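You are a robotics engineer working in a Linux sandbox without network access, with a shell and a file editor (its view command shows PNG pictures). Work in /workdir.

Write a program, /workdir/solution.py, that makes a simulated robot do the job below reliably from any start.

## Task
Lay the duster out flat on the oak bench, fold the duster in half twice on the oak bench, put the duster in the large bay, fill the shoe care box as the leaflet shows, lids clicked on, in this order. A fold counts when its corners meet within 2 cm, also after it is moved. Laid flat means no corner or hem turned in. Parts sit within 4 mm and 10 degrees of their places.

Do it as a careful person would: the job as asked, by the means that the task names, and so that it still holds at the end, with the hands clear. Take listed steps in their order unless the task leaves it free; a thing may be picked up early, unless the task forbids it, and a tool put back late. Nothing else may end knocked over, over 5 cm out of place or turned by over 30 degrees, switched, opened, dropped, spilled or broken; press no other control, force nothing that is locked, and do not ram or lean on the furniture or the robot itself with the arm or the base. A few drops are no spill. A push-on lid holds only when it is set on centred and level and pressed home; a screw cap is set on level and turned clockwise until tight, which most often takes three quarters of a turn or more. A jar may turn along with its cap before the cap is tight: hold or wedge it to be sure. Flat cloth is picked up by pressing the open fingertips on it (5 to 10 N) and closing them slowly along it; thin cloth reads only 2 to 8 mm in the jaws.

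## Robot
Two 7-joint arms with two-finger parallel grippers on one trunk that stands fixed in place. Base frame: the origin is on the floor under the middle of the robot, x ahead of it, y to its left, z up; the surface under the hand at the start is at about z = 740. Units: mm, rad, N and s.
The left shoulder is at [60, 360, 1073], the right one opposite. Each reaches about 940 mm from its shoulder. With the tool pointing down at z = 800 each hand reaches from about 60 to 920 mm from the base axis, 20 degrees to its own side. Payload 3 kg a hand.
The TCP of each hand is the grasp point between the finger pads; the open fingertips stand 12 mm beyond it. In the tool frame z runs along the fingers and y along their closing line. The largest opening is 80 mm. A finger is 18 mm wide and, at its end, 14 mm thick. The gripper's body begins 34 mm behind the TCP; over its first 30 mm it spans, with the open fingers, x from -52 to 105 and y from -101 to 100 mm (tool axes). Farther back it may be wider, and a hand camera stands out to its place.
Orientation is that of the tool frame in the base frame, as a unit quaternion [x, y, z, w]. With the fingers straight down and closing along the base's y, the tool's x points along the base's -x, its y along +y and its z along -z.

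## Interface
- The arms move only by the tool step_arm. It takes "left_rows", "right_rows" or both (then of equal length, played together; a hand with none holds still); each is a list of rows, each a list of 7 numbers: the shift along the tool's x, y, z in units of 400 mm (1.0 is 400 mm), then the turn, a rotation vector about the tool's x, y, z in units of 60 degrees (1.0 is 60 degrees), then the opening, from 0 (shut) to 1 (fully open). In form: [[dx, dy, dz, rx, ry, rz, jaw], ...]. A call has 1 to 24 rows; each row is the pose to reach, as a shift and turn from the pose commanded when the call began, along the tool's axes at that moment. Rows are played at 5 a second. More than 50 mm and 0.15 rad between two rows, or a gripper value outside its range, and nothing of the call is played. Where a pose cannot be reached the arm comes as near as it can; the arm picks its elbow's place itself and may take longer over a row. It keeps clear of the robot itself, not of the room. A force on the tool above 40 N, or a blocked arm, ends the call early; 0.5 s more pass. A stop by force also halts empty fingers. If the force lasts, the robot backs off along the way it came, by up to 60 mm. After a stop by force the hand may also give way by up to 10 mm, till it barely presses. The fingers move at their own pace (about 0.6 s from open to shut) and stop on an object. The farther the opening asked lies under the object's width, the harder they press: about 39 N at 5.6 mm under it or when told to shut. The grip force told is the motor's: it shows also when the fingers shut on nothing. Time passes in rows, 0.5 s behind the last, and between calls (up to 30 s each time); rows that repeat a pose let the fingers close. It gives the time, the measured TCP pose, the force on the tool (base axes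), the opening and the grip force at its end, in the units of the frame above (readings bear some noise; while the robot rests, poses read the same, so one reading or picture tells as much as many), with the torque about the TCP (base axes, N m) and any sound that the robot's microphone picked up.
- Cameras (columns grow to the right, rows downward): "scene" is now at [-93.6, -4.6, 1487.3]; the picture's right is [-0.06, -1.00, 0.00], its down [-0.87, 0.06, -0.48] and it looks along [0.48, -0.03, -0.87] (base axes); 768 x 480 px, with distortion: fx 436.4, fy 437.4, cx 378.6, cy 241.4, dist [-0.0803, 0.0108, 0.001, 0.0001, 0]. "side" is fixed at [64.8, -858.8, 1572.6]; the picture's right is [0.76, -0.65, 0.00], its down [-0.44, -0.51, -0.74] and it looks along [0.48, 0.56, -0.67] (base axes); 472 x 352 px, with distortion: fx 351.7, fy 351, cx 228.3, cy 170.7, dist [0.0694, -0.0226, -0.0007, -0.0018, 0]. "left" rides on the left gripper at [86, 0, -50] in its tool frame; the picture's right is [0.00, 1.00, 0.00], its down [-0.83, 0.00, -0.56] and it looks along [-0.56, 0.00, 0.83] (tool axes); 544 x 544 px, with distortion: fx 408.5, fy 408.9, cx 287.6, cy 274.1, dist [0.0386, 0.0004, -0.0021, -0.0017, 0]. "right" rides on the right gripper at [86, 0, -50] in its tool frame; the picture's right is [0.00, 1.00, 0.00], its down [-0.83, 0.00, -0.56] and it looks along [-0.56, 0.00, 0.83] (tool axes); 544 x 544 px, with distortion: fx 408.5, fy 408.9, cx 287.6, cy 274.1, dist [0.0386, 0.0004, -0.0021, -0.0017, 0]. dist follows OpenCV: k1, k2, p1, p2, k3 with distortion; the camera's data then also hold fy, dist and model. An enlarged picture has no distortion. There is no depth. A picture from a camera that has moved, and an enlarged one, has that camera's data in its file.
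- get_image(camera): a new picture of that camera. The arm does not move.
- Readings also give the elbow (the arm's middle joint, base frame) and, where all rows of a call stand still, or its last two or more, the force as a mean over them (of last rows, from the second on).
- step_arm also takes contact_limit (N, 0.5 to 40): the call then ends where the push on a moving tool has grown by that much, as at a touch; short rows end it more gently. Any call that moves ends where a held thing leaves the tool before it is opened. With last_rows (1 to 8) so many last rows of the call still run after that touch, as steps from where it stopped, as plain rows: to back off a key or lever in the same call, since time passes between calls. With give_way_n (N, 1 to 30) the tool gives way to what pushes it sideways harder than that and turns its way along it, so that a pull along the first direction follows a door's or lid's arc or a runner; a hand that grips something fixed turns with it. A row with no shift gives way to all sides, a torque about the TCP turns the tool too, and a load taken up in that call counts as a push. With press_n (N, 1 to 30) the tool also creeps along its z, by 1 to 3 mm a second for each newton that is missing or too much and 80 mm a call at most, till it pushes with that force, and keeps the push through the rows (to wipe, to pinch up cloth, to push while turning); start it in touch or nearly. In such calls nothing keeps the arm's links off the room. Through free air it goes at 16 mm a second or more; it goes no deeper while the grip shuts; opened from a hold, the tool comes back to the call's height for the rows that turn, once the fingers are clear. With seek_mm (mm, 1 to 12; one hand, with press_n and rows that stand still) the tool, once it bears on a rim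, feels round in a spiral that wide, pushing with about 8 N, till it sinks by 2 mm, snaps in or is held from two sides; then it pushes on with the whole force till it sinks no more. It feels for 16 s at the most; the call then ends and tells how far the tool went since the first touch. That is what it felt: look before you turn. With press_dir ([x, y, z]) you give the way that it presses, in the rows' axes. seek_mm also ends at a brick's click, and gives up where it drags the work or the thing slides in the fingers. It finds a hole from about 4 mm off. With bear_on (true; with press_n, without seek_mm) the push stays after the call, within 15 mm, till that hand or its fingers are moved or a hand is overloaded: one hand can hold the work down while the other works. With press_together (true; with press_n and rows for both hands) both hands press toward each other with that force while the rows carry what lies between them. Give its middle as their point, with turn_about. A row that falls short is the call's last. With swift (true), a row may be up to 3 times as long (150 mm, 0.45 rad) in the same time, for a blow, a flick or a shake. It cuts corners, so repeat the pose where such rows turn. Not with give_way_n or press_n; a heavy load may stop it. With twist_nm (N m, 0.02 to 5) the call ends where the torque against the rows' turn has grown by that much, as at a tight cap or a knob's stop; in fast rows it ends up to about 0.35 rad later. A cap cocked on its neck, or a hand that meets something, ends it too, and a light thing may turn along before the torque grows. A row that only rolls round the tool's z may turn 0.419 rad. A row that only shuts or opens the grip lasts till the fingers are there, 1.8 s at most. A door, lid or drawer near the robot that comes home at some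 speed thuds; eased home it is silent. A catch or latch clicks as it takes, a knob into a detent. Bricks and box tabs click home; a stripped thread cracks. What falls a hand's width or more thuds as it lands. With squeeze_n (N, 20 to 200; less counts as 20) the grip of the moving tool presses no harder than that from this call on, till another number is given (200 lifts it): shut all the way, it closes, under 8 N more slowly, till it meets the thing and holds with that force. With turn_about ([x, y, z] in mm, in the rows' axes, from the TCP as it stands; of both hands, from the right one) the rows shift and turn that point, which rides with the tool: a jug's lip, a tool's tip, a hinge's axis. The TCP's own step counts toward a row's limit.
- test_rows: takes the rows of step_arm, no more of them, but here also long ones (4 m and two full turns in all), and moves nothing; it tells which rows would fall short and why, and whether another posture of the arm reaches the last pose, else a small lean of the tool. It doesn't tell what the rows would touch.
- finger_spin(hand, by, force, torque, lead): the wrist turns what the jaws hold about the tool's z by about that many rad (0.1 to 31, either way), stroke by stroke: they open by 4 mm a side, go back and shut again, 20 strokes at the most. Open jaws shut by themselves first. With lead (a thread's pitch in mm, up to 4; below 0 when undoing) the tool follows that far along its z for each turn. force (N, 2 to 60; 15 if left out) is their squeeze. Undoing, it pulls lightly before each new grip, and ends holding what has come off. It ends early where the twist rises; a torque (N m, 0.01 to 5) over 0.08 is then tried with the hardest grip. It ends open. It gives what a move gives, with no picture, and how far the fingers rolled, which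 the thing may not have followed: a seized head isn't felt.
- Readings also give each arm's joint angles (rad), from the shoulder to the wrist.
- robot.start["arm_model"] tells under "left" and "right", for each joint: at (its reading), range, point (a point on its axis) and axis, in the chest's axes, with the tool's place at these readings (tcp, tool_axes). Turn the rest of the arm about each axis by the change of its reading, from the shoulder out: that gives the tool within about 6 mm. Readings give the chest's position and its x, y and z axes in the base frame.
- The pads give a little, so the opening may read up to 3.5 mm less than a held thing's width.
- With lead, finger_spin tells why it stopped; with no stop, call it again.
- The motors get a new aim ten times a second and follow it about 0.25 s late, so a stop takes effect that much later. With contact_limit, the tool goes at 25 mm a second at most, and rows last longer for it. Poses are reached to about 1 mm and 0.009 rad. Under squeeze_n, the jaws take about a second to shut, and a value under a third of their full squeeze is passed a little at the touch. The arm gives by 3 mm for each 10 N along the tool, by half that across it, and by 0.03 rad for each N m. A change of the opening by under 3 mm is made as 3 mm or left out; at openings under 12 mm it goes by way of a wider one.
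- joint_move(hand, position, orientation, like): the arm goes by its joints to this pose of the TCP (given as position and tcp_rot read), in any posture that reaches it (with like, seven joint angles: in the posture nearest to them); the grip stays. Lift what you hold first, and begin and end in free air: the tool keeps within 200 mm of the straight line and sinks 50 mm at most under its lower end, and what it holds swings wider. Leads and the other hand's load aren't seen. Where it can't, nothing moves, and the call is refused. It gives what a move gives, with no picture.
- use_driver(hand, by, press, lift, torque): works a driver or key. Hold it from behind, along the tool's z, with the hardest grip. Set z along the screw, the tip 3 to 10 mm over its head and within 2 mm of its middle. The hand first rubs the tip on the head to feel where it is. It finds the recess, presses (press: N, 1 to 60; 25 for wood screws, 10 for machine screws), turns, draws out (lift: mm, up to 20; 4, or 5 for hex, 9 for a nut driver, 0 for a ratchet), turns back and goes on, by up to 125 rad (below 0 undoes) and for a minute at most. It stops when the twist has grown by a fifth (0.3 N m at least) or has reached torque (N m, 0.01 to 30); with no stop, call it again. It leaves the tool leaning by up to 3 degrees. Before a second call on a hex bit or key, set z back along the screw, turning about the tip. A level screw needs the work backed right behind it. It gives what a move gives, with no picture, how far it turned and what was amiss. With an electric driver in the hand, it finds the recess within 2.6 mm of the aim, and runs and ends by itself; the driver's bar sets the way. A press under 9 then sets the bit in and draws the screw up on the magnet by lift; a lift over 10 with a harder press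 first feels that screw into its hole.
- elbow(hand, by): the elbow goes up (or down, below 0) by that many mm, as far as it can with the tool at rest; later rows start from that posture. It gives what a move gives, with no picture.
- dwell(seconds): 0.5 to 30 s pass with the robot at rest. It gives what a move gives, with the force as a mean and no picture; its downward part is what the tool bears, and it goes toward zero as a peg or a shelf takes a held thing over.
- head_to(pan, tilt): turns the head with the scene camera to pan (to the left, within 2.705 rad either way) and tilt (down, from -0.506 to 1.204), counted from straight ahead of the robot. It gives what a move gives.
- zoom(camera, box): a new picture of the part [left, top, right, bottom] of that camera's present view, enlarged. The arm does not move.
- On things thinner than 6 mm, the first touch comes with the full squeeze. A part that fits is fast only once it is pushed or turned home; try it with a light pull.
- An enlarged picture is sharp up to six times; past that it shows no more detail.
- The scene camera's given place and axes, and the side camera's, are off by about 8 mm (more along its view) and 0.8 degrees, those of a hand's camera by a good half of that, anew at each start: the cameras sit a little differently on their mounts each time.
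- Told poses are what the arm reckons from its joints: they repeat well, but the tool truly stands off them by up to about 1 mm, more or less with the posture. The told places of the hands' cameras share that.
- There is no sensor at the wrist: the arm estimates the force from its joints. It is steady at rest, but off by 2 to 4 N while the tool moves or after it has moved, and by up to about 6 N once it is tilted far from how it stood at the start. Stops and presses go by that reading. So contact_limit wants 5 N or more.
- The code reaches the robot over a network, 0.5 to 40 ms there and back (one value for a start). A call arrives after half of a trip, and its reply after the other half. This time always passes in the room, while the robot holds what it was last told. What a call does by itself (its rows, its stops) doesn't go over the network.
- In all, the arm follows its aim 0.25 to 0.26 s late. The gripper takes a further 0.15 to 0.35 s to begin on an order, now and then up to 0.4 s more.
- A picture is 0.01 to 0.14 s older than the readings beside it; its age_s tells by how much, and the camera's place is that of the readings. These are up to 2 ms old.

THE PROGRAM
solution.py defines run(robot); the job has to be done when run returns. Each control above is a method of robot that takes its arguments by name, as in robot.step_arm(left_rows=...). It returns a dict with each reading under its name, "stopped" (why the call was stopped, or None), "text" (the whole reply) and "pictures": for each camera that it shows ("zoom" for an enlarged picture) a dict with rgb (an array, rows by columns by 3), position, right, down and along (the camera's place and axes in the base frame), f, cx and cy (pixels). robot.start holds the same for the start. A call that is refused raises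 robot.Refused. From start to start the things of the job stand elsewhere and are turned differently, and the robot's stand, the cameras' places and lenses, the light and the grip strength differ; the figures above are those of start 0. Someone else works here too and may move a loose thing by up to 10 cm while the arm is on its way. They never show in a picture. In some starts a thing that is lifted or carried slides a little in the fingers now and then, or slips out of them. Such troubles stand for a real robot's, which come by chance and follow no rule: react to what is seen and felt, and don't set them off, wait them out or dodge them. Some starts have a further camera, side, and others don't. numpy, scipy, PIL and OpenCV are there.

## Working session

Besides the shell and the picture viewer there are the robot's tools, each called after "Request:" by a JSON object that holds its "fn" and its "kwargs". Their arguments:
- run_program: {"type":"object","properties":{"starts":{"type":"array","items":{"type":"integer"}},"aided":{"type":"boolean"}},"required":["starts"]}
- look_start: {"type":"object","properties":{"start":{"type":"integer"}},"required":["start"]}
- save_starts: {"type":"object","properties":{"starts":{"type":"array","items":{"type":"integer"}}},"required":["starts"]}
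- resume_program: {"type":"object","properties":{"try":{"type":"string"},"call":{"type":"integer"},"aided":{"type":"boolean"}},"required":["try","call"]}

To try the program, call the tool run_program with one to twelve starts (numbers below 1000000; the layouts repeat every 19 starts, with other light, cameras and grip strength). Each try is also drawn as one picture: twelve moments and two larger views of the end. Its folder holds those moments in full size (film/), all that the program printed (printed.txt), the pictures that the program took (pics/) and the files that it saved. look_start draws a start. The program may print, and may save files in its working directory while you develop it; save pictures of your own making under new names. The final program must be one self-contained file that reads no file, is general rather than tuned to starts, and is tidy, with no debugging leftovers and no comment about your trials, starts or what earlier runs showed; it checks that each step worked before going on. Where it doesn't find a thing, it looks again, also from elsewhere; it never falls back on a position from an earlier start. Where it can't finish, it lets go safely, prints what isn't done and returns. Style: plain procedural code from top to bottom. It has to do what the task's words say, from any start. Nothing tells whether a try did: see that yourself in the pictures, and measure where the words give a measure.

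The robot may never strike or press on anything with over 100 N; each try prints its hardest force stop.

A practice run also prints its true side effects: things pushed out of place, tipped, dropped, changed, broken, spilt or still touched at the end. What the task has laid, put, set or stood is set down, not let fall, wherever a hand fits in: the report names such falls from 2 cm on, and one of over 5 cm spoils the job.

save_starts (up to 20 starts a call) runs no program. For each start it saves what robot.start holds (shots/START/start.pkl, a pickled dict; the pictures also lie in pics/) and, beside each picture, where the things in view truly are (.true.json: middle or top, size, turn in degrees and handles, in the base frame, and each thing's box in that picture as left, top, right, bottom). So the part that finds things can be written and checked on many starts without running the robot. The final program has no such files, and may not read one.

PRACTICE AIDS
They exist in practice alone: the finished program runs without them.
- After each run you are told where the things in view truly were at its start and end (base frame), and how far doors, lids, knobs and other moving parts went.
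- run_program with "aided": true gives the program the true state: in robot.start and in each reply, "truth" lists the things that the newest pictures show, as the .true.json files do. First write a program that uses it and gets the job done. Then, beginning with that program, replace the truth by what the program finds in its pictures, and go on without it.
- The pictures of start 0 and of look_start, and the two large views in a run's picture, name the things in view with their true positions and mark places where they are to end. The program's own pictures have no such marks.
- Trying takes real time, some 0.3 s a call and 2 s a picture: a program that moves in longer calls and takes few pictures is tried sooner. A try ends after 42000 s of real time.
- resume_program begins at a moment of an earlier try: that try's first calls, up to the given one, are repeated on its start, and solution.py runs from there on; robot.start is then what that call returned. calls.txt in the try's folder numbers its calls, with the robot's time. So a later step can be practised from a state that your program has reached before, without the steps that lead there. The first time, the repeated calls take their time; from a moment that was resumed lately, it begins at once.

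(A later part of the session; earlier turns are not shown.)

```bash
cd /workdir && cat src/e_parts.py
```

```text
# ---------------------------------------------------------------- handling the parts

def obstacles(but):
    """Points on the leaflet's face, on the rims of the tray and the box, and on the tops of all parts but one."""
    points = [now.tray, placed(BOX_RIM[:, :3], now.box)]
    points += [stroke((z / 2, -212, z), (z / 2, 212, z), 60)[:, :3] + now.leaflet for z in range(10, 200, 15)]
    for name, pose in [*now.parts.items(), *((name, home(name)) for name in now.stowed)]:
        if name != but:
            rim = frame(-60, 60, -19, 19, 0, 20) if name[0] == 'brush' else ring(PARTS[name[0]].width / 2 + 0.5, 0)
            points.append(placed(rim[:, :3], pose))
    return np.vstack(points)


def clearance(p, turn, jaw, points):
    """How far the fingers and the gripper's body stay from points on the tops of things."""
    x, y, z = turn.inv().apply(points - p).T
    blocks = ((-9, 9, jaw / 2, jaw / 2 + 14, 12), (-11, 11, jaw / 2, jaw / 2 + 22, -10), (-52, 105, 0, 101, -34))
    return min(np.max([x0 - x, x - x1, y0 - abs(y), abs(y) - y1, z - z1], axis=0).min() for x0, x1, y0, y1, z1 in blocks)


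def grip_point(kind, pose, shift):
    return pose[:3] + shift * unit(pose[3]) + (12 - PARTS[kind].depth) * UP


def free_grip(hand, name, pose, pitches=(0,)):
    """A heading, a pitch and a shift along the part with which a hand has room to hold a part at this pose."""
    kind, points = name[0], obstacles(name)
    least = float(np.degrees(np.arcsin(np.clip((apart(pose, SHOULDER[hand]) - 765) / 200, 0, 0.55))))
    best = bearing(pose[:3] - SHOULDER[hand]) if least > 0 else 25.0 * (hand == 'right')
    if PARTS[kind].period:
        shifts = (0, -10, 10, -20, 20) if kind == 'brush' else (0,)
        best, options = 50, [(wrap(pose[3] + turn), 0, shift) for turn in (0, 180) for shift in shifts]
    else:
        options = [(best + turn, pitch, 0) for pitch in np.maximum(pitches, least)
                   for turn in range(-75, 76, 5) if abs(turn) <= 35 or pitch < 5]

    def merit(option):
        room = clearance(grip_point(kind, pose, option[2]), facing(*option[:2]), PARTS[kind].jaw, points)
        return min(room, 12) + 0.1 * min(room, 25) - 0.01 * abs(option[0] - best) - 0.1 * (option[1] + abs(option[2]))

    note('grip', hand, name, max(options, key=merit), merit(max(options, key=merit)))
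    return max(options, key=merit)


def part_seen(pic, kind, pose, reach, least, rise=0):
    """A part's pose in a hand camera's picture, or None if it is not near the guess."""
    pose = np.r_[pose[:3], bearing(pose[:3] - pic['at']) if kind == 'dauber' else pose[3]]
    found, score = fit(pic, edges_of(kind, pic, pose), pose, (reach, reach, rise, min(6, PARTS[kind].period)))
    note('seen', kind, reach, rise, 'score', score, 'moved', found - pose, truth(kind, found))
    if score < least + 0.05 or np.abs(found - pose)[:3].max() > 6 or kind[0] == 'f': note_keep('q', dict(pic, guess=pose, kind=kind))
    return found if score > least else None


def at_true_height(pic, kind, pose, eye):
    """A part that was seen from one place, put at the height at which it also fits a hand camera's picture."""
    guesses = [at_height(eye, pose, pose[2] + rise) for rise in range(-12, 25, 3)]
    merits = []
    for guess in guesses:
        guess[3] = bearing(guess[:3] - pic['at']) if kind == 'dauber' else guess[3]
        found, score = fit(pic, edges_of(kind, pic, guess), guess, (5, 5, 0, min(6, PARTS[kind].period)))
        merits.append(score - 0.02 * apart(found, guess) + 0.06 * (guess[2] == pose[2]))
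    note('heights', pose[2], np.round(merits, 2))
    return guesses[int(np.argmax(merits))]


def place_seen(pic, pose):
    """Where a hand camera's picture shows a place in the box, or None if the box is not where it was."""
    edges = box_edges()
    edges = edges[in_view(pic, placed(edges[:, :3], now.box), 10)] - [*from_box(pose[:3])[:2], 0, 0, 0, 0]
    if len(edges) < 20:
        return None
    found, score = fit(pic, edges, [*pose[:2], BENCH, now.box[3]], (5, 5, 0, 2))
    note('place', len(edges), 'score', score, 'moved', found - [*pose[:2], BENCH, now.box[3]], truth_box(pose, found))
    if score < 0.3: note_keep('b', dict(pic, box=now.box))
    return np.r_[found[:2], pose[2], pose[3] + found[3] - now.box[3]] if score > 0.22 else None


def holds(hand, kind):
    return now.jaw[hand] == 0 and abs(opening(hand) - PARTS[kind].width) < 3.5


def let_go(hand, jaw):
    stay([hand], 3, jaw)
    go({hand: [(position(hand) + 25 * UP, None, None), (position(hand) + 85 * UP, None, None)]}, step=30)


def relay():
    """The place on the bench where one hand stands a part for the other."""
    return at([min(600, now.leaflet[0] - 140), work_place()[1]], BENCH)


def pick(hand, name, heading, pitch, shift):
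    """Grips a part and gives the middle of its top in the tool's frame; None if the part was not there."""
    kind, pose = name[0], now.parts[name]
    part = PARTS[kind]

    def turned(pose):
        return leaned(hand, pose[:3], facing(wrap(pose[3], heading, 180), pitch)) if part.period else facing(heading, pitch)

    p = grip_point(kind, pose, shift)
    travel({hand: [(at(position(hand), max(position(hand)[2], BENCH + 170)), None, None), (at(p, BENCH + 200), turned(pose), part.jaw)]})
    travel({hand: [(p + 85 * UP, None, None)]})
    pic = picture(hand)
    if name in now.seen_from:
        pose = at_true_height(pic, kind, pose, now.seen_from.pop(name))
    pose = part_seen(pic, kind, pose, 10, 0.38)
    if pose is None:
        return None
    now.parts[name], p = pose, grip_point(kind, pose, shift)
    if move(hand, p + (part.depth + 6) * UP, turned(pose), step=25) and part_seen(picture(hand), kind, pose, 4, 0.22) is not None:
        move(hand, p, contact_limit=9)
        if position(hand)[2] < p[2] + part.depth / 3:
            stay([hand], 3, 0, squeeze_n=60)
        note('gripped', opening(hand), position(hand) - p)
        if holds(hand, kind):
            return rotation(hand).inv().apply(pose[:3] - position(hand))
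    let_go(hand, part.jaw)
    return None


def bring(hand, name, offset, places, turn):
    """Carries a part low over the bench by way of these places; tells whether it is still held."""
    part, yaw = PARTS[name[0]], now.parts[name][3] - heading_of(hand)
    way = [(at(p, BENCH + part.carried) - turn.apply(offset), turn, None) for p in places]
    note_drop(hand, name, way)
    go({hand: [(at(position(hand), way[0][0][2]), None, None)] + way}, step=35)
    if holds(hand, name[0]) and np.linalg.norm(position(hand) - way[-1][0]) > 10:
        travel({hand: [way[-1]]})
    top = position(hand) + rotation(hand).apply(offset)
    now.parts[name] = np.r_[at(top, BENCH + floor_at(top) + part.height), yaw + heading_of(hand)]
    if not holds(hand, name[0]): note('LOST', name, top, opening(hand))
    return holds(hand, name[0])


def put_down(hand, p, jaw):
    """Lowers a hand to p, or till its part bears on the bench, and takes it away empty."""
    move(hand, p + 14 * UP)
    move(hand, p - 1.5 * UP, step=2.5, contact_limit=6)
    note('set down', position(hand) - p, force(hand), opening(hand))
    let_go(hand, jaw)
    park(hand)


def set_down(hand, name, offset, turn):
    """Sets a held part on the bench where both hands reach it; tells whether that worked."""
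    part = PARTS[name[0]]
    if not holds(hand, name[0]) or not bring(hand, name, offset, [relay()], turn):
        stay([hand], 1, part.jaw)
        return False
    put_down(hand, now.parts[name][:3] - rotation(hand).apply(offset), part.width + 16)
    return True


def nearer_hand(name):
    """The right hand if a part stands within its easy reach, or else the hand whose shoulder is nearer."""
    p = now.parts[name]
    return 'right' if p[1] < 0 or p[1] < relay()[1] + 120 and apart(p, SHOULDER['right']) < 765 else 'left'


def stand_up(colour):
    """Lays a fallen dauber with its stem to the right, grips it aslant and stands it up; tells whether that worked."""
    name = ('fallen dauber', colour)
    hand = nearer_hand(name)
    offset = pick(hand, name, *free_grip(hand, name, now.parts[name]))
    if offset is None or not set_down(hand, name, offset, facing(heading_of(hand) + 90 - now.parts[name][3])):
        return False
    if pick('right', name, now.parts[name][3], -40, 0) is None:
        return False
    p = at(position('right'), BENCH + 76)
    travel({'right': [(p, None, None), (p + 30 * UP, facing(heading_of('right'), 45), None)]})
    if not holds('right', 'dauber'):
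        stay(['right'], 1, 42)
        return False
    put_down('right', p, 42)
    del now.parts[name]
    now.parts['dauber', colour] = np.r_[at(p, BENCH + PARTS['dauber'].height), 0]
    return True


def lowered(p):
    """Lowers the right hand to p as far as it goes freely, and gives the height that is left."""
    move('right', at(p, position('right')[2]))
    move('right', p - 1.5 * UP, step=3, contact_limit=10)
    note('lowered', position('right') - p, force('right'))
    return position('right')[2] - p[2]


def pushed_home(kind, p):
    """Takes the right hand with a part to p, feeling for the recess or pressing a lid on; tells whether it sits."""
    gap = lowered(p)
    if kind == 'lid':
        if 'snap' not in now.reading['text'] and gap < 8:
            stay(['right'], 6, press_n=30)
        if 'snap' not in now.reading['text'] and gap < 8:
            move('right', position('right') - 4 * UP, step=1)
        note('pressed', position('right') - p, force('right'))
        return 'snap' in now.reading['text']
    for shift in (2.5, -2.5, 5, -5) if kind == 'brush' else ():
        if gap > 3:
            rise(['right'], 5)
            gap = lowered(p + shift * unit(heading_of('right')))
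    if gap > 3 and kind != 'brush':
        stay(['right'], 3, press_n=9, seek_mm=4, press_dir=rotation('right').inv().apply(-UP).tolist())
        note('sought', position('right') - p, force('right'))
        gap = position('right')[2] - p[2]
        gap = lowered(at(position('right'), p[2])) if gap > 1 else gap
    return gap < 3


def out_of_place(names):
    """Those of some parts that do not show in their places in the box."""
    park(*HANDS)
    find_box()
    for pic in views(now.box, 200):
        note_keep('e', pic)
        names = [name for name in names if part_seen(pic, name[0], home(name), 3, 0.25) is None]
        if not names:
            break
    return names


def seat(name, offset, heading, pitch):
    """Puts the part that the right hand has gripped in its place in the box; tells whether it sits there."""
    kind, goal = name[0], home(name)
    before = goal[:3] - 60 * unit(now.box[3])

    # The hand stops a little beyond the place, so that its camera sees both the part and the place.
    if not bring('right', name, offset, [before, goal[:3] + 35 * (pitch < 15) * unit(heading)], facing(heading, pitch)):
        return False
    pic = picture('right')
    goal = place_seen(pic, goal)

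    # A round part is centred between the fingers, so where it shows there tells how far the camera errs sideways.
    if kind in ('tin', 'lid'):
        held = part_seen(pic, kind, np.r_[position('right') + rotation('right').apply(offset), 0], 4, 0.4, 3)
        now.sideways += [] if held is None else [rotation('right').inv().apply(held[:3] - position('right'))[1]]
    if goal is not None:
        turn = facing(goal[3] if kind == 'brush' else heading, pitch)
        p = goal[:3] - turn.apply([offset[0], np.median(now.sideways or [0]), offset[2]])
        move('right', at(p, position('right')[2]), turn)
        note_aim(name, offset)
        if pushed_home(kind, p):
            let_go('right', PARTS[kind].width + (5 if kind in ('tin', 'lid') else 10))
            now.parts[name] = goal
            return part_seen(picture('right'), kind, goal, 4, 0.28) is not None or not out_of_place([name])
    if holds('right', kind):
        bring('right', name, offset, [before], now.turn['right'])
    return False


def pass_on(hand, name):
    """Takes a part from where it stands to the relay, or with the right hand into the box; tells whether that worked."""
    heading, pitch = now.box[3] + (90 if name[0] == 'brush' else 36), 0
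    if hand == 'right' and name[0] == 'dauber':
        heading, pitch, _ = free_grip(hand, name, home(name), (0, 10, 20, 30))
    grip = free_grip(hand, name, now.parts[name], [pitch])
    offset = pick(hand, name, *grip)
    if offset is None:
        return False

    # A part that lay on something uneven, or far off, may sit askew in the fingers.
    pose = now.parts[name]
    level = abs(pose[2] - BENCH - floor_at(pose) - PARTS[name[0]].height) < 2 and apart(pose, SHOULDER[hand]) < 784
    if hand == 'left' or grip[1] != pitch or not level:
        return set_down(hand, name, offset, now.turn[hand])
    if not seat(name, offset, heading, pitch):
        set_down(hand, name, offset, now.turn[hand])
        return False
    del now.parts[name]
    now.stowed.append(name)
    park(hand)
    return True


def stand_clear():
    """Lowers what a hand still holds till it bears on something, lets go and takes the hands away."""
    for hand in HANDS:
        if now.jaw[hand] == 0 and opening(hand) > 0.6:
            move(hand, at(position(hand), BENCH + 25), step=5, contact_limit=8)
        stay([hand], 3, min(80, opening(hand) + 16))
    for hand in HANDS:
        move(hand, at(position(hand), max(position(hand)[2], BENCH + 200)))
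        move(hand, [520, 380 * SIDE[hand], BENCH + 340], facing(0))


def fill(name):
    """Gets a part into the box: the left hand brings it over from the tray, the right one takes it on."""
    for _ in range(12):
        try:
            if name in now.parts and nearer_hand(name) == 'right':
                find_box()
            worked = pass_on(nearer_hand(name), name) if name in now.parts else stand_up(name[1])
        except Stuck as trouble:
            note('trouble', trouble)
            stand_clear()
            worked = False
        if name in now.stowed:
            return
        if not worked:
            look_around()
    raise Stuck('the %s %s does not go into its place' % name[::-1])
```

```bash
cd /workdir && cat src/c_find.py
```

```text
# ---------------------------------------------------------------- the things

# The box in its own frame: x runs from the large bay to the trough, z counts from the bench.
WELLS = np.array([[72, y, 16] for y in (66, 0, -66)], float)
HOLES = np.array([[134, y, 36] for y in (83, -83)], float)
TROUGH = np.array([134, 0, 8], float)
BAY = np.array([-62, 0, 8], float)
TRAY, TRAY_FLOOR = (240, 300), 5
BOX_RIM = np.vstack([frame(-160, 160, -105, 105, 36, 40), frame(31, 114, -105, 105, 36, 40)])
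WELL = ring(26.6, 0)
HOLE = np.vstack([ring(16.8, 0), ring(7.4, 0)])

# A part's pose is that of the middle of its top. The fingers open to 'jaw', reach 'depth' down from the top and
# shut on 'width'. 'carried' and 'seated' are the top's height over the bench on its way and in the box.
# A part looks the same after a turn by 'period'. A fallen dauber's pose is that of its head, facing from its stem.
PARTS = {
    'tin': SimpleNamespace(height=21, width=51, jaw=63, depth=10, carried=67, seated=29, period=0,
                           edges=np.vstack([ring(23.3, 0), ring(25.1, 0)])),
    'lid': SimpleNamespace(height=10, width=55, jaw=67, depth=8, carried=64, seated=31.5, period=0,
                           edges=np.vstack([ring(18.3, 0), ring(21, 0), ring(27.3, 0)])),
    'brush': SimpleNamespace(height=37, width=38, jaw=52, depth=13, carried=83, seated=45, period=180, edges=np.vstack(
        [stroke((-53, y, -3), (53, y, -3), 20) for y in (-18.5, 18.5)]
        + [stroke((x, -13, -3), (x, 13, -3), 12) for x in (-59, 59)])),
    'dauber': SimpleNamespace(height=90, width=26, jaw=42, depth=22, carried=136, seated=98, period=0, edges=np.vstack(
        [ring(13.2, 0)] + [stroke((0, y, -2), (0, y, -10), 4) for y in (-13.3, 13.3)]
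        + [stroke((0, y, -21), (0, y, -28), 4) for y in (-13.1, 13.1)]
        + [stroke((0, y, -44), (0, y, -60), 8) for y in (-6.8, 6.8)])),
    'fallen dauber': SimpleNamespace(height=26, width=26, jaw=38, depth=19, carried=72, period=360),
}


def edges_of(kind, pic, pose):
    """A part's edge model; that of a fallen dauber depends on the side from which it is seen."""
    if kind != 'fallen dauber':
        return PARTS[kind].edges
    axis = np.array([0.997, 0, 0.075])
    across = np.cross(axis, placed(pic['at'] - pose[:3], [0, 0, 0, -pose[3]])[0])
    across /= np.linalg.norm(across)
    toward = np.cross(across, axis)
    sides = [stroke(a * axis + r * across, b * axis + r * across, n)
             for a, b, radius, n in ((8, -18, 13, 8), (-24, -77, 7, 10)) for r in (radius, -radius)]
    rims = [[*(x * axis + r * (np.cos(a) * across + np.sin(a) * toward)), *(np.cos(a) * toward - np.sin(a) * across)]
            for x, r in ((10, 13.2), (-10, 12.5), (-80, 7)) for a in np.linspace(0.6, 2.54, 6)]
    return np.vstack(sides + [rims]) - [0, 0, 13, 0, 0, 0]


def from_box(points):
    """Points in the box's own frame."""
    return placed(np.reshape(points, (-1, 3)) - now.box[:3], [0, 0, 0, -now.box[3]]).reshape(np.shape(points))


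def home(name):
    """The pose in the box that a part of a kind and a colour is to have."""
    kind, colour = name
    place = TROUGH if kind == 'brush' else (now.holes if kind == 'dauber' else now.wells)[colour]
    return np.r_[placed(at(place, PARTS[kind].seated), now.box)[0], now.box[3] + 90]


def box_marks():
    """The round edges that the box shows as it is filled by now, each with its place in the box."""
    wells = {tuple(p[:2]): (WELL, p) for p in WELLS}
    for kind, colour in now.stowed:
        if kind in ('tin', 'lid'):
            p = now.wells[colour]
            wells[tuple(p[:2])] = (PARTS[kind].edges, at(p, PARTS[kind].seated))
    return list(wells.values()) + [(HOLE, p) for p in HOLES]


def box_edges():
    return np.vstack([model + [*p, 0, 0, 0] for model, p in box_marks()])


def floor_at(p):
    """How high above the bench a part at this place stands."""
    x, y, _ = from_box(p[:3])
    if abs(x) < 160 and abs(y) < 105:
        return WELLS[0, 2] if x > 31 else BAY[2] + 4
    return TRAY_FLOOR * (cv2.pointPolygonTest(now.tray[:, :2].astype(np.float32), (float(p[0]), float(p[1])), False) > 0)


def at_height(eye, pose, z):
    """The pose at another height that looks the same from a camera's place."""
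    return np.r_[pose[:3] + (pose[:3] - eye) * (z - pose[2]) / (pose[2] - eye[2]), pose[3]]


def brush_likeness(pic, poses):
    """How much the picture shows a wooden back over black bristles at each pose."""
    back = tones_at(pic, placed(plane(-48, 49, -8, 9, 0, 16).reshape(-1, 3), poses))
    sides = frame(-50, 50, -13, 13, -29, 5)
    points = placed(sides[:, :3], poses)
    shown = np.maximum((placed(np.cross(sides[:, 3:], UP), poses, 0) * (pic['at'] - points)).sum(-1), 0) ** 2
    black = (shown * (tones_at(pic, points)[..., 0] < -1.2)).sum(-1) / (shown.sum(-1) + 1e-6)
    return black * ((back[..., 0] > -0.9) & (back[..., 1] > -0.08)).mean(-1)


def head_likeness(pic, poses, colour):
    """How much the picture shows a black or cream patch of the size of a fallen dauber's head at each pose."""
    shares = []
    for points in (np.vstack([ring(3, -13, n=4), ring(8, -13, n=12)]), ring(28, -13, n=16)):
        bright, red, yellow = np.moveaxis(tones_at(pic, placed(points[:, :3], poses)), -1, 0)
        shares.append(((bright < -0.9 if colour == 'black' else bright > -0.05) & (red + 0.5 * yellow < -0.1)).mean(-1))
    return shares[0] * (1 - shares[1])


def before_leaflet(poses):
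    if now.leaflet is None:
        return True
    return (poses[..., 0] < now.leaflet[0] + 5) | (np.abs(poses[..., 1] - now.leaflet[1]) > 230)


def spot_fallen(pic, colour, centre, reach, floor):
    """Likely poses of a fallen dauber near a place, with their agreement."""
    poses = grid([*centre[:2], BENCH + floor + 26, 0], [reach, reach, 0, 0], [3, 3, 1, 1])[:, :, 0, 0]
    heads = ndimage.uniform_filter(head_likeness(pic, poses, colour) * before_leaflet(poses), 3)
    peaks = (heads == ndimage.maximum_filter(heads, 9)) & (heads > 0.45)
    found = []
    for head in poses[peaks][np.argsort(-heads[peaks])[:6]]:
        fits = [fit(pic, edges_of('fallen dauber', pic, pose), pose, (5, 5, 0, 7))
                for pose in head + np.outer(np.arange(-180, 180, 15), [0, 0, 0, 1])]
        found.append(max(fits, key=lambda one: one[1]))
    return found


def spot(pic, kind, centre, reach, floor):
    """Likely poses of a kind of part that stands on a floor near a place, best first, with their agreement."""
    part, k = PARTS[kind], pixels_per_mm(pic, centre)
    step = 3.0 if part.period else 2.0
    poses = grid([*centre[:2], BENCH + floor + part.height, 0], [reach, reach, 0, part.period / 2], [step, step, 1, 6])[:, :, 0]
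    if kind == 'dauber':
        poses[..., 3] = np.degrees(np.arctan2(poses[..., 1] - pic['at'][1], poses[..., 0] - pic['at'][0]))
    scores = agreement(pic, part.edges[::2], poses, max(1.0, 0.45 * step * k)) * before_leaflet(poses)
    if kind == 'brush':
        likely = scores >= np.partition(scores.ravel(), -20000)[-20000]
        scores[likely] *= brush_likeness(pic, poses[likely])
        scores[~likely] = 0
    best = np.argwhere(scores == ndimage.maximum_filter(scores, (5, 5, 5)))
    fits = [fit(pic, part.edges, poses[tuple(i)], (2, 2, 0, min(4, part.period)))
            for i in sorted(best, key=lambda i: -scores[tuple(i)])[:12] if scores[tuple(i)] > 0.6 * scores.max()]
    found = []
    for pose, score in sorted(fits, key=lambda f: -f[1]):
        if kind == 'tin' and fit(pic, PARTS['lid'].edges, at_height(pic['at'], pose, pose[2] - 11), (6, 6, 0, 0))[1] > score:
            continue
        if all(apart(pose, other) > 0.8 * part.width for other, _ in found):
            found.append((pose, score))
    return found


def spot_box(pic, centre, reach):
    """The box's pose, from its three wells and two holes, and its agreement."""
    blur = max(1.0, pixels_per_mm(pic, centre))
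    places = grid([*centre[:2], BENCH, 0], [reach, reach, 0, 0], [2, 2, 1, 1])[:, :, 0, 0]
    maps = [(agreement(pic, model[::len(model) // 32], places + [0, 0, p[2], 0], blur).astype(np.float32), p)
            for model, p in box_marks()]
    best = (-np.inf, None)
    for yaw in range(-180, 180, 2):
        total = 0
        for scores, p in maps:
            dx, dy, _ = placed(p - WELLS[1], [0, 0, 0, yaw])[0] / 2
            total = total + cv2.warpAffine(scores, np.float32([[1, 0, -dy], [0, 1, -dx]]), scores.shape[::-1])
        if total.max() > best[0]:
            best = (total.max(), np.r_[places.reshape(-1, 4)[total.argmax(), :3] - WELLS[1, 0] * unit(yaw), yaw])
    return fit(pic, box_edges(), best[1], (5, 5, 0, 2))


def find_box():
    """Notes anew where the box stands, unless that is where it stood."""
    for pic in views(now.box, 260):
        box, score = fit(pic, box_edges(), now.box, (4, 4, 0, 2))
        if score < 0.5:
            note_keep('b', pic)
            box, score = max((box, score), spot_box(pic, now.box, 220), key=lambda found: found[1])
        if score < 0.55 or apart(box, now.box) > 2: note('box?', box - now.box, score)
        if score > 0.35:
            now.box = box if apart(box, now.box) > 3 or abs(box[3] - now.box[3]) > 1.5 else now.box
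            return
    raise Stuck('the box is not in sight')


def shade(pic, pose, radius):
    """The tones of a round patch of a thing's top."""
    return np.median(tones_at(pic, placed(np.vstack([ring(radius, 0), ring(radius / 2, 0)])[:, :3], pose)), axis=0)


def colour_names(shades):
    """Names for two or three things of one kind, of which one is black, one cream and the third brown."""
    order = list(range(len(shades)))
    names = {order.pop(int(np.argmax([s[1] for s in shades]))): 'brown'} if len(shades) == 3 else {}
    names.update(zip(sorted(order, key=lambda i: shades[i][0]), ('black', 'cream')))
    return [names[i] for i in range(len(shades))]


def colour_of(pic, kind, pose):
    bright, red, yellow = shade(pic, pose, 0.3 * PARTS[kind].width)
    return 'brown' if kind == 'brush' or red + 0.5 * yellow > -0.13 else 'cream' if bright > 0.22 else 'black'


def largest_patch(mask):
    labels, count = ndimage.label(mask)
    return labels == 1 + np.bincount(labels.ravel(), minlength=count + 2)[1:].argmax()


def find_tray():
    """Points along the rim of the green tray."""
    points = plane(300, 950, -50, 750, BENCH + 10, 2)
    bright, red, yellow = np.moveaxis(ndimage.median_filter(tones_at(now.view, points), (3, 3, 1)), -1, 0)
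    greens = [largest_patch(ndimage.binary_opening((red < -least) & (yellow - red > least / 2) & (bright > -1.2)))
              for least in (0.15, 0.11, 0.08, 0.05)]
    shapes = [cv2.minAreaRect(points[green][:, :2].astype(np.float32)) for green in greens if green.sum() > 3500]
    if not shapes:
        raise Stuck('the tray is not in sight')
    (x, y), (a, b), yaw = min(shapes, key=lambda shape: np.abs(np.sort(shape[1]) - TRAY).sum())
    return placed(frame(2 - a / 2, a / 2 - 2, 2 - b / 2, b / 2 - 2, 12, 50)[:, :3], [x, y, BENCH, yaw])


def find_edge():
    """How far ahead the bench begins: where the oak ends on the way from the tray to the robot."""
    points = plane(120, now.tray[:, 0].mean(), -220, 160, BENCH, 2)
    bright, red, yellow = np.moveaxis(tones_at(now.view, points), -1, 0)
    oak = ((bright > -0.45) & (red > -0.1) & (yellow > -0.2)).mean(1)
    rise = np.convolve(oak, np.r_[np.ones(5), -np.ones(5)] / 5, 'valid')
    edges = np.flatnonzero((rise > 0.5) & (rise == ndimage.maximum_filter1d(rise, 11)))
    if not len(edges):
        raise Stuck("the bench's edge is not in sight")
    return points[edges[-1] + 5, 0, 0]


def find_leaflet():
    """The front of the white leaflet's foot, half way along it."""
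    points = plane(now.edge + 280, now.edge + 700, -560, 460, BENCH, 2)
    bright, red, yellow = np.moveaxis(ndimage.median_filter(tones_at(now.view, points), (3, 3, 1)), -1, 0)
    for least in (0.12, 0.08, 0.2):
        white = (bright > -0.7) & (red + yellow < -least) & (yellow - red < 0.04)
        white = largest_patch(ndimage.binary_opening(ndimage.binary_closing(white, iterations=2), iterations=3))
        columns = np.flatnonzero(white.sum(0) > 10)
        if 160 < len(columns) < 280:
            foot = points[white.argmax(0)[columns], columns]
            return np.array([np.percentile(foot[:, 0], 10) - 1, foot[:, 1].mean(), BENCH])
    if now.leaflet is None:
        raise Stuck('the leaflet is not in sight')
    return now.leaflet


def solve_mount(pics, marks, seen, loose):
    """The camera's mount, and the marks' places (trusted to 'loose' mm), that best explain where they were seen."""
    def misses(x):
        moved = marks + x[6:].reshape(-1, 3)
        cameras = [aligned(pic, x[:6]) for pic in pics]
        errors = [(project(cameras[i], moved[j]) - uv) / pixels_per_mm(cameras[i], moved[j]) for i, j, uv in seen]
        return np.r_[np.ravel(errors) / 0.2, x[:3] / 8, x[3:6] / 0.015, (moved - marks).ravel() / np.tile([loose, loose, 0.3], len(marks))]

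    scale = np.r_[1, 1, 1, 0.003, 0.003, 0.003, np.ones(marks.size)]
    result = least_squares(misses, np.zeros(6 + marks.size), loss='soft_l1', x_scale=scale)
    note('mount', result.x[:3], np.degrees(result.x[3:6]) * 10, len(seen), 'err', 20 * np.abs(result.fun[:2 * len(seen)]).mean())
    return result.x[:6], marks + result.x[6:].reshape(-1, 3)


def sightings(pics, marks, models, reach, least=0.5):
    """(picture, mark, pixel) for each round mark that a picture shows near where it is expected."""
    seen = []
    for i, pic in enumerate(pics):
        for j, (mark, model) in enumerate(zip(marks, models)):
            if in_view(pic, model[:, :3] + mark).mean() > 0.8:
                pose, score = fit(pic, model, np.r_[mark, 0], (reach, reach, 0, 0))
                if score > least:
                    seen.append((i, j, project(pic, pose[:3])))
    return seen


def calibrate(hand, pics, marks, models):
    """Sets a hand camera's mount from its views of round marks, and gives the marks' true places."""
    shifts = grid([0, 0, 0, 0], [50, 50, 0, 0], [2, 2, 1, 1]).reshape(-1, 4)
    whole = np.vstack([model[::2] + [*mark, 0, 0, 0] for mark, model in zip(marks, models)])
    marks = marks + shifts[agreement(pics[0], whole, shifts, 2.0).argmax(), :3]
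    for reach, least in ((16, 0.27), (5, 0.4), (2, 0.5)):
        seen = sightings([aligned(pic, now.mount[hand]) for pic in pics], marks, models, reach, least)
        if len({i for i, _, _ in seen}) < 3 or len(seen) < 10:
            raise Stuck('the %s camera does not show enough to be calibrated' % hand)
        now.mount[hand], marks = solve_mount(pics, marks, seen, 10)
    return marks


def find_parts(pic, kind, count, centre):
    found = spot(pic, kind, centre, 190, TRAY_FLOOR)
    note('spot', kind, [int(100 * s) for _, s in found[:count + 1]])
    if len(found) < count or found[count - 1][1] < 0.35:
        raise Stuck('not every %s is in sight' % kind)
    return [pose for pose, _ in found[:count]]


def look_at_bench():
    """Notes anew where the tray, the leaflet and the box stand."""
    now.view = picture('scene')
    now.tray, now.leaflet = find_tray(), find_leaflet()
    find_box()


def find_part(name, taken):
    """Looks all round the place where a part was last, but not at places taken; a dauber may stand or have fallen."""
    colour, last = name[1], now.parts[name]
    kind = 'dauber' if 'dauber' in name[0] else name[0]
    for pic, reach, least in zip(views(last, 210), (150, 230, 150), (0.47, 0.4, 0.36)):
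        found = [(score + 0.1, kind, pose) for pose, score in spot(pic, kind, last, reach, floor_at(last))
                 if score > least and colour_of(pic, kind, pose) == colour]
        if kind == 'dauber':
            found += [(score, 'fallen dauber', pose) for pose, score in spot_fallen(pic, colour, last, reach, floor_at(last))
                      if score > least - 0.04]
        found = sorted((one for one in found if all(apart(one[2], p) > 15 for p in taken)), key=lambda one: -one[0])
        note('search', name, last, found[:2], [truth(kind, pose) for _, kind, pose in found[:1]])
        note_keep('p', dict(pic, last=last, colour=colour, kind=kind))
        if found:
            _, kind, pose = found[0]
            del now.parts[name]
            now.parts[kind, colour] = at_height(pic['at'], pose, BENCH + floor_at(pose) + PARTS[kind].height)
            now.seen_from[kind, colour] = pic['at']
            return


def look_around():
    """Notes anew where everything stands that someone may have moved."""
    park(*HANDS)
    look_at_bench()
    pic = close_up(now.tray.mean(0), 200)
    lost = []
    for name, pose in now.parts.items():
        pose, score = fit(pic, edges_of(name[0], pic, pose), pose, (2, 2, 0, 0))
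        if score < 0.47 or colour_of(pic, name[0], pose) != name[1]:
            note('doubt', name, score, shade(pic, pose, 10))
            lost.append(name)
    for i, name in enumerate(lost):
        find_part(name, [pose for other, pose in now.parts.items() if other[0] == name[0] and other not in lost[i:]])


def survey(pan, tilt):
    """Calibrates the three cameras on the tins, the lids and the box, and notes where everything stands."""
    park(*HANDS)
    now.reading = now.robot.head_to(pan=pan, tilt=tilt)
    now.view = picture('scene')
    centre = find_tray().mean(0)
    views = [close_up(centre, 200), close_up([600, -370], 300)]
    rounds = find_parts(views[0], 'tin', 3, centre) + find_parts(views[0], 'lid', 3, centre)
    box, score = spot_box(views[1], [650, -370, BENCH], 260)
    note('box', box, score)
    if score < 0.35:
        raise Stuck('the box is not in sight')
    marks = {'left': np.array(rounds)[:, :3], 'right': placed(np.vstack([WELLS, HOLES]), box)}
    models = {'left': [PARTS['tin'].edges] * 3 + [PARTS['lid'].edges] * 3, 'right': [WELL] * 3 + [HOLE] * 2}
    rough = np.vstack([marks[hand] for hand in HANDS])

    # Turning each hand about its own upright axis, at two heights, shows where that axis lies in its pictures.
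    pics = {hand: [] for hand in HANDS}
    for height, heading in ((270, 0), (270, -75), (145, -75), (145, 0), (145, 75), (270, 75)):
        over = {'left': marks['left'].mean(0), 'right': marks['right'][1]}
        travel({hand: [(at(over[hand], BENCH + height), facing(heading), 80)] for hand in HANDS})
        for hand in HANDS:
            pics[hand].append(picture(hand))
    for hand in HANDS:
        marks[hand] = calibrate(hand, pics[hand], marks[hand], models[hand])
    park(*HANDS)
    seen = [(int(j >= 6), j, project(views[int(j >= 6)], mark)) for j, mark in enumerate(rough)]
    seen[6:] = [(1, 6 + j, uv) for _, j, uv in sightings(views[1:], rough[6:], models['right'], 2)]
    now.mount['scene'], _ = solve_mount(views, np.vstack([marks[hand] for hand in HANDS]), seen, 0.7)

    now.view = picture('scene')
    now.tray = find_tray()
    now.edge = find_edge()
    now.leaflet = find_leaflet()
    now.duster = np.array([now.edge + 200, now.leaflet[1], BENCH])
    shades = {hand: [] for hand in HANDS}
    for hand in HANDS:
        for j, mark in enumerate(marks[hand]):
            looks = [aligned(pic, now.mount[hand]) for pic in pics[hand][:2] + pics[hand][-1:]]
            shades[hand].append(min((shade(pic, np.r_[mark, 0], 14) for pic in looks if in_view(pic, mark, 30)),
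                                    key=lambda s: s[0]))
    yaw = bearing(marks['right'][3] - marks['right'][4]) - 90
    now.box = np.r_[at(marks['right'].mean(0) - placed(np.vstack([WELLS, HOLES]), [0, 0, 0, yaw]).mean(0), BENCH), yaw]
    now.wells = dict(zip(colour_names(shades['right'][:3]), WELLS))
    now.holes = dict(zip(colour_names(shades['right'][3:]), HOLES))
    now.parts, now.seen_from = {}, {}
    for kind, some in (('tin', slice(0, 3)), ('lid', slice(3, 6))):
        for colour, mark in zip(colour_names(shades['left'][some]), marks['left'][some]):
            now.parts[kind, colour] = np.r_[mark, 0]
    view = close_up(now.tray.mean(0), 200)
    now.parts['brush', 'brown'] = find_parts(view, 'brush', 1, now.tray.mean(0))[0]
    daubers = find_parts(view, 'dauber', 2, now.tray.mean(0))
    for colour, pose in zip(colour_names([shade(view, pose, 9) for pose in daubers]), daubers):
        now.parts['dauber', colour] = pose
    note('found', now.box, list(now.wells), list(now.holes), {k: v.round(1).tolist() for k, v in now.parts.items()})
```

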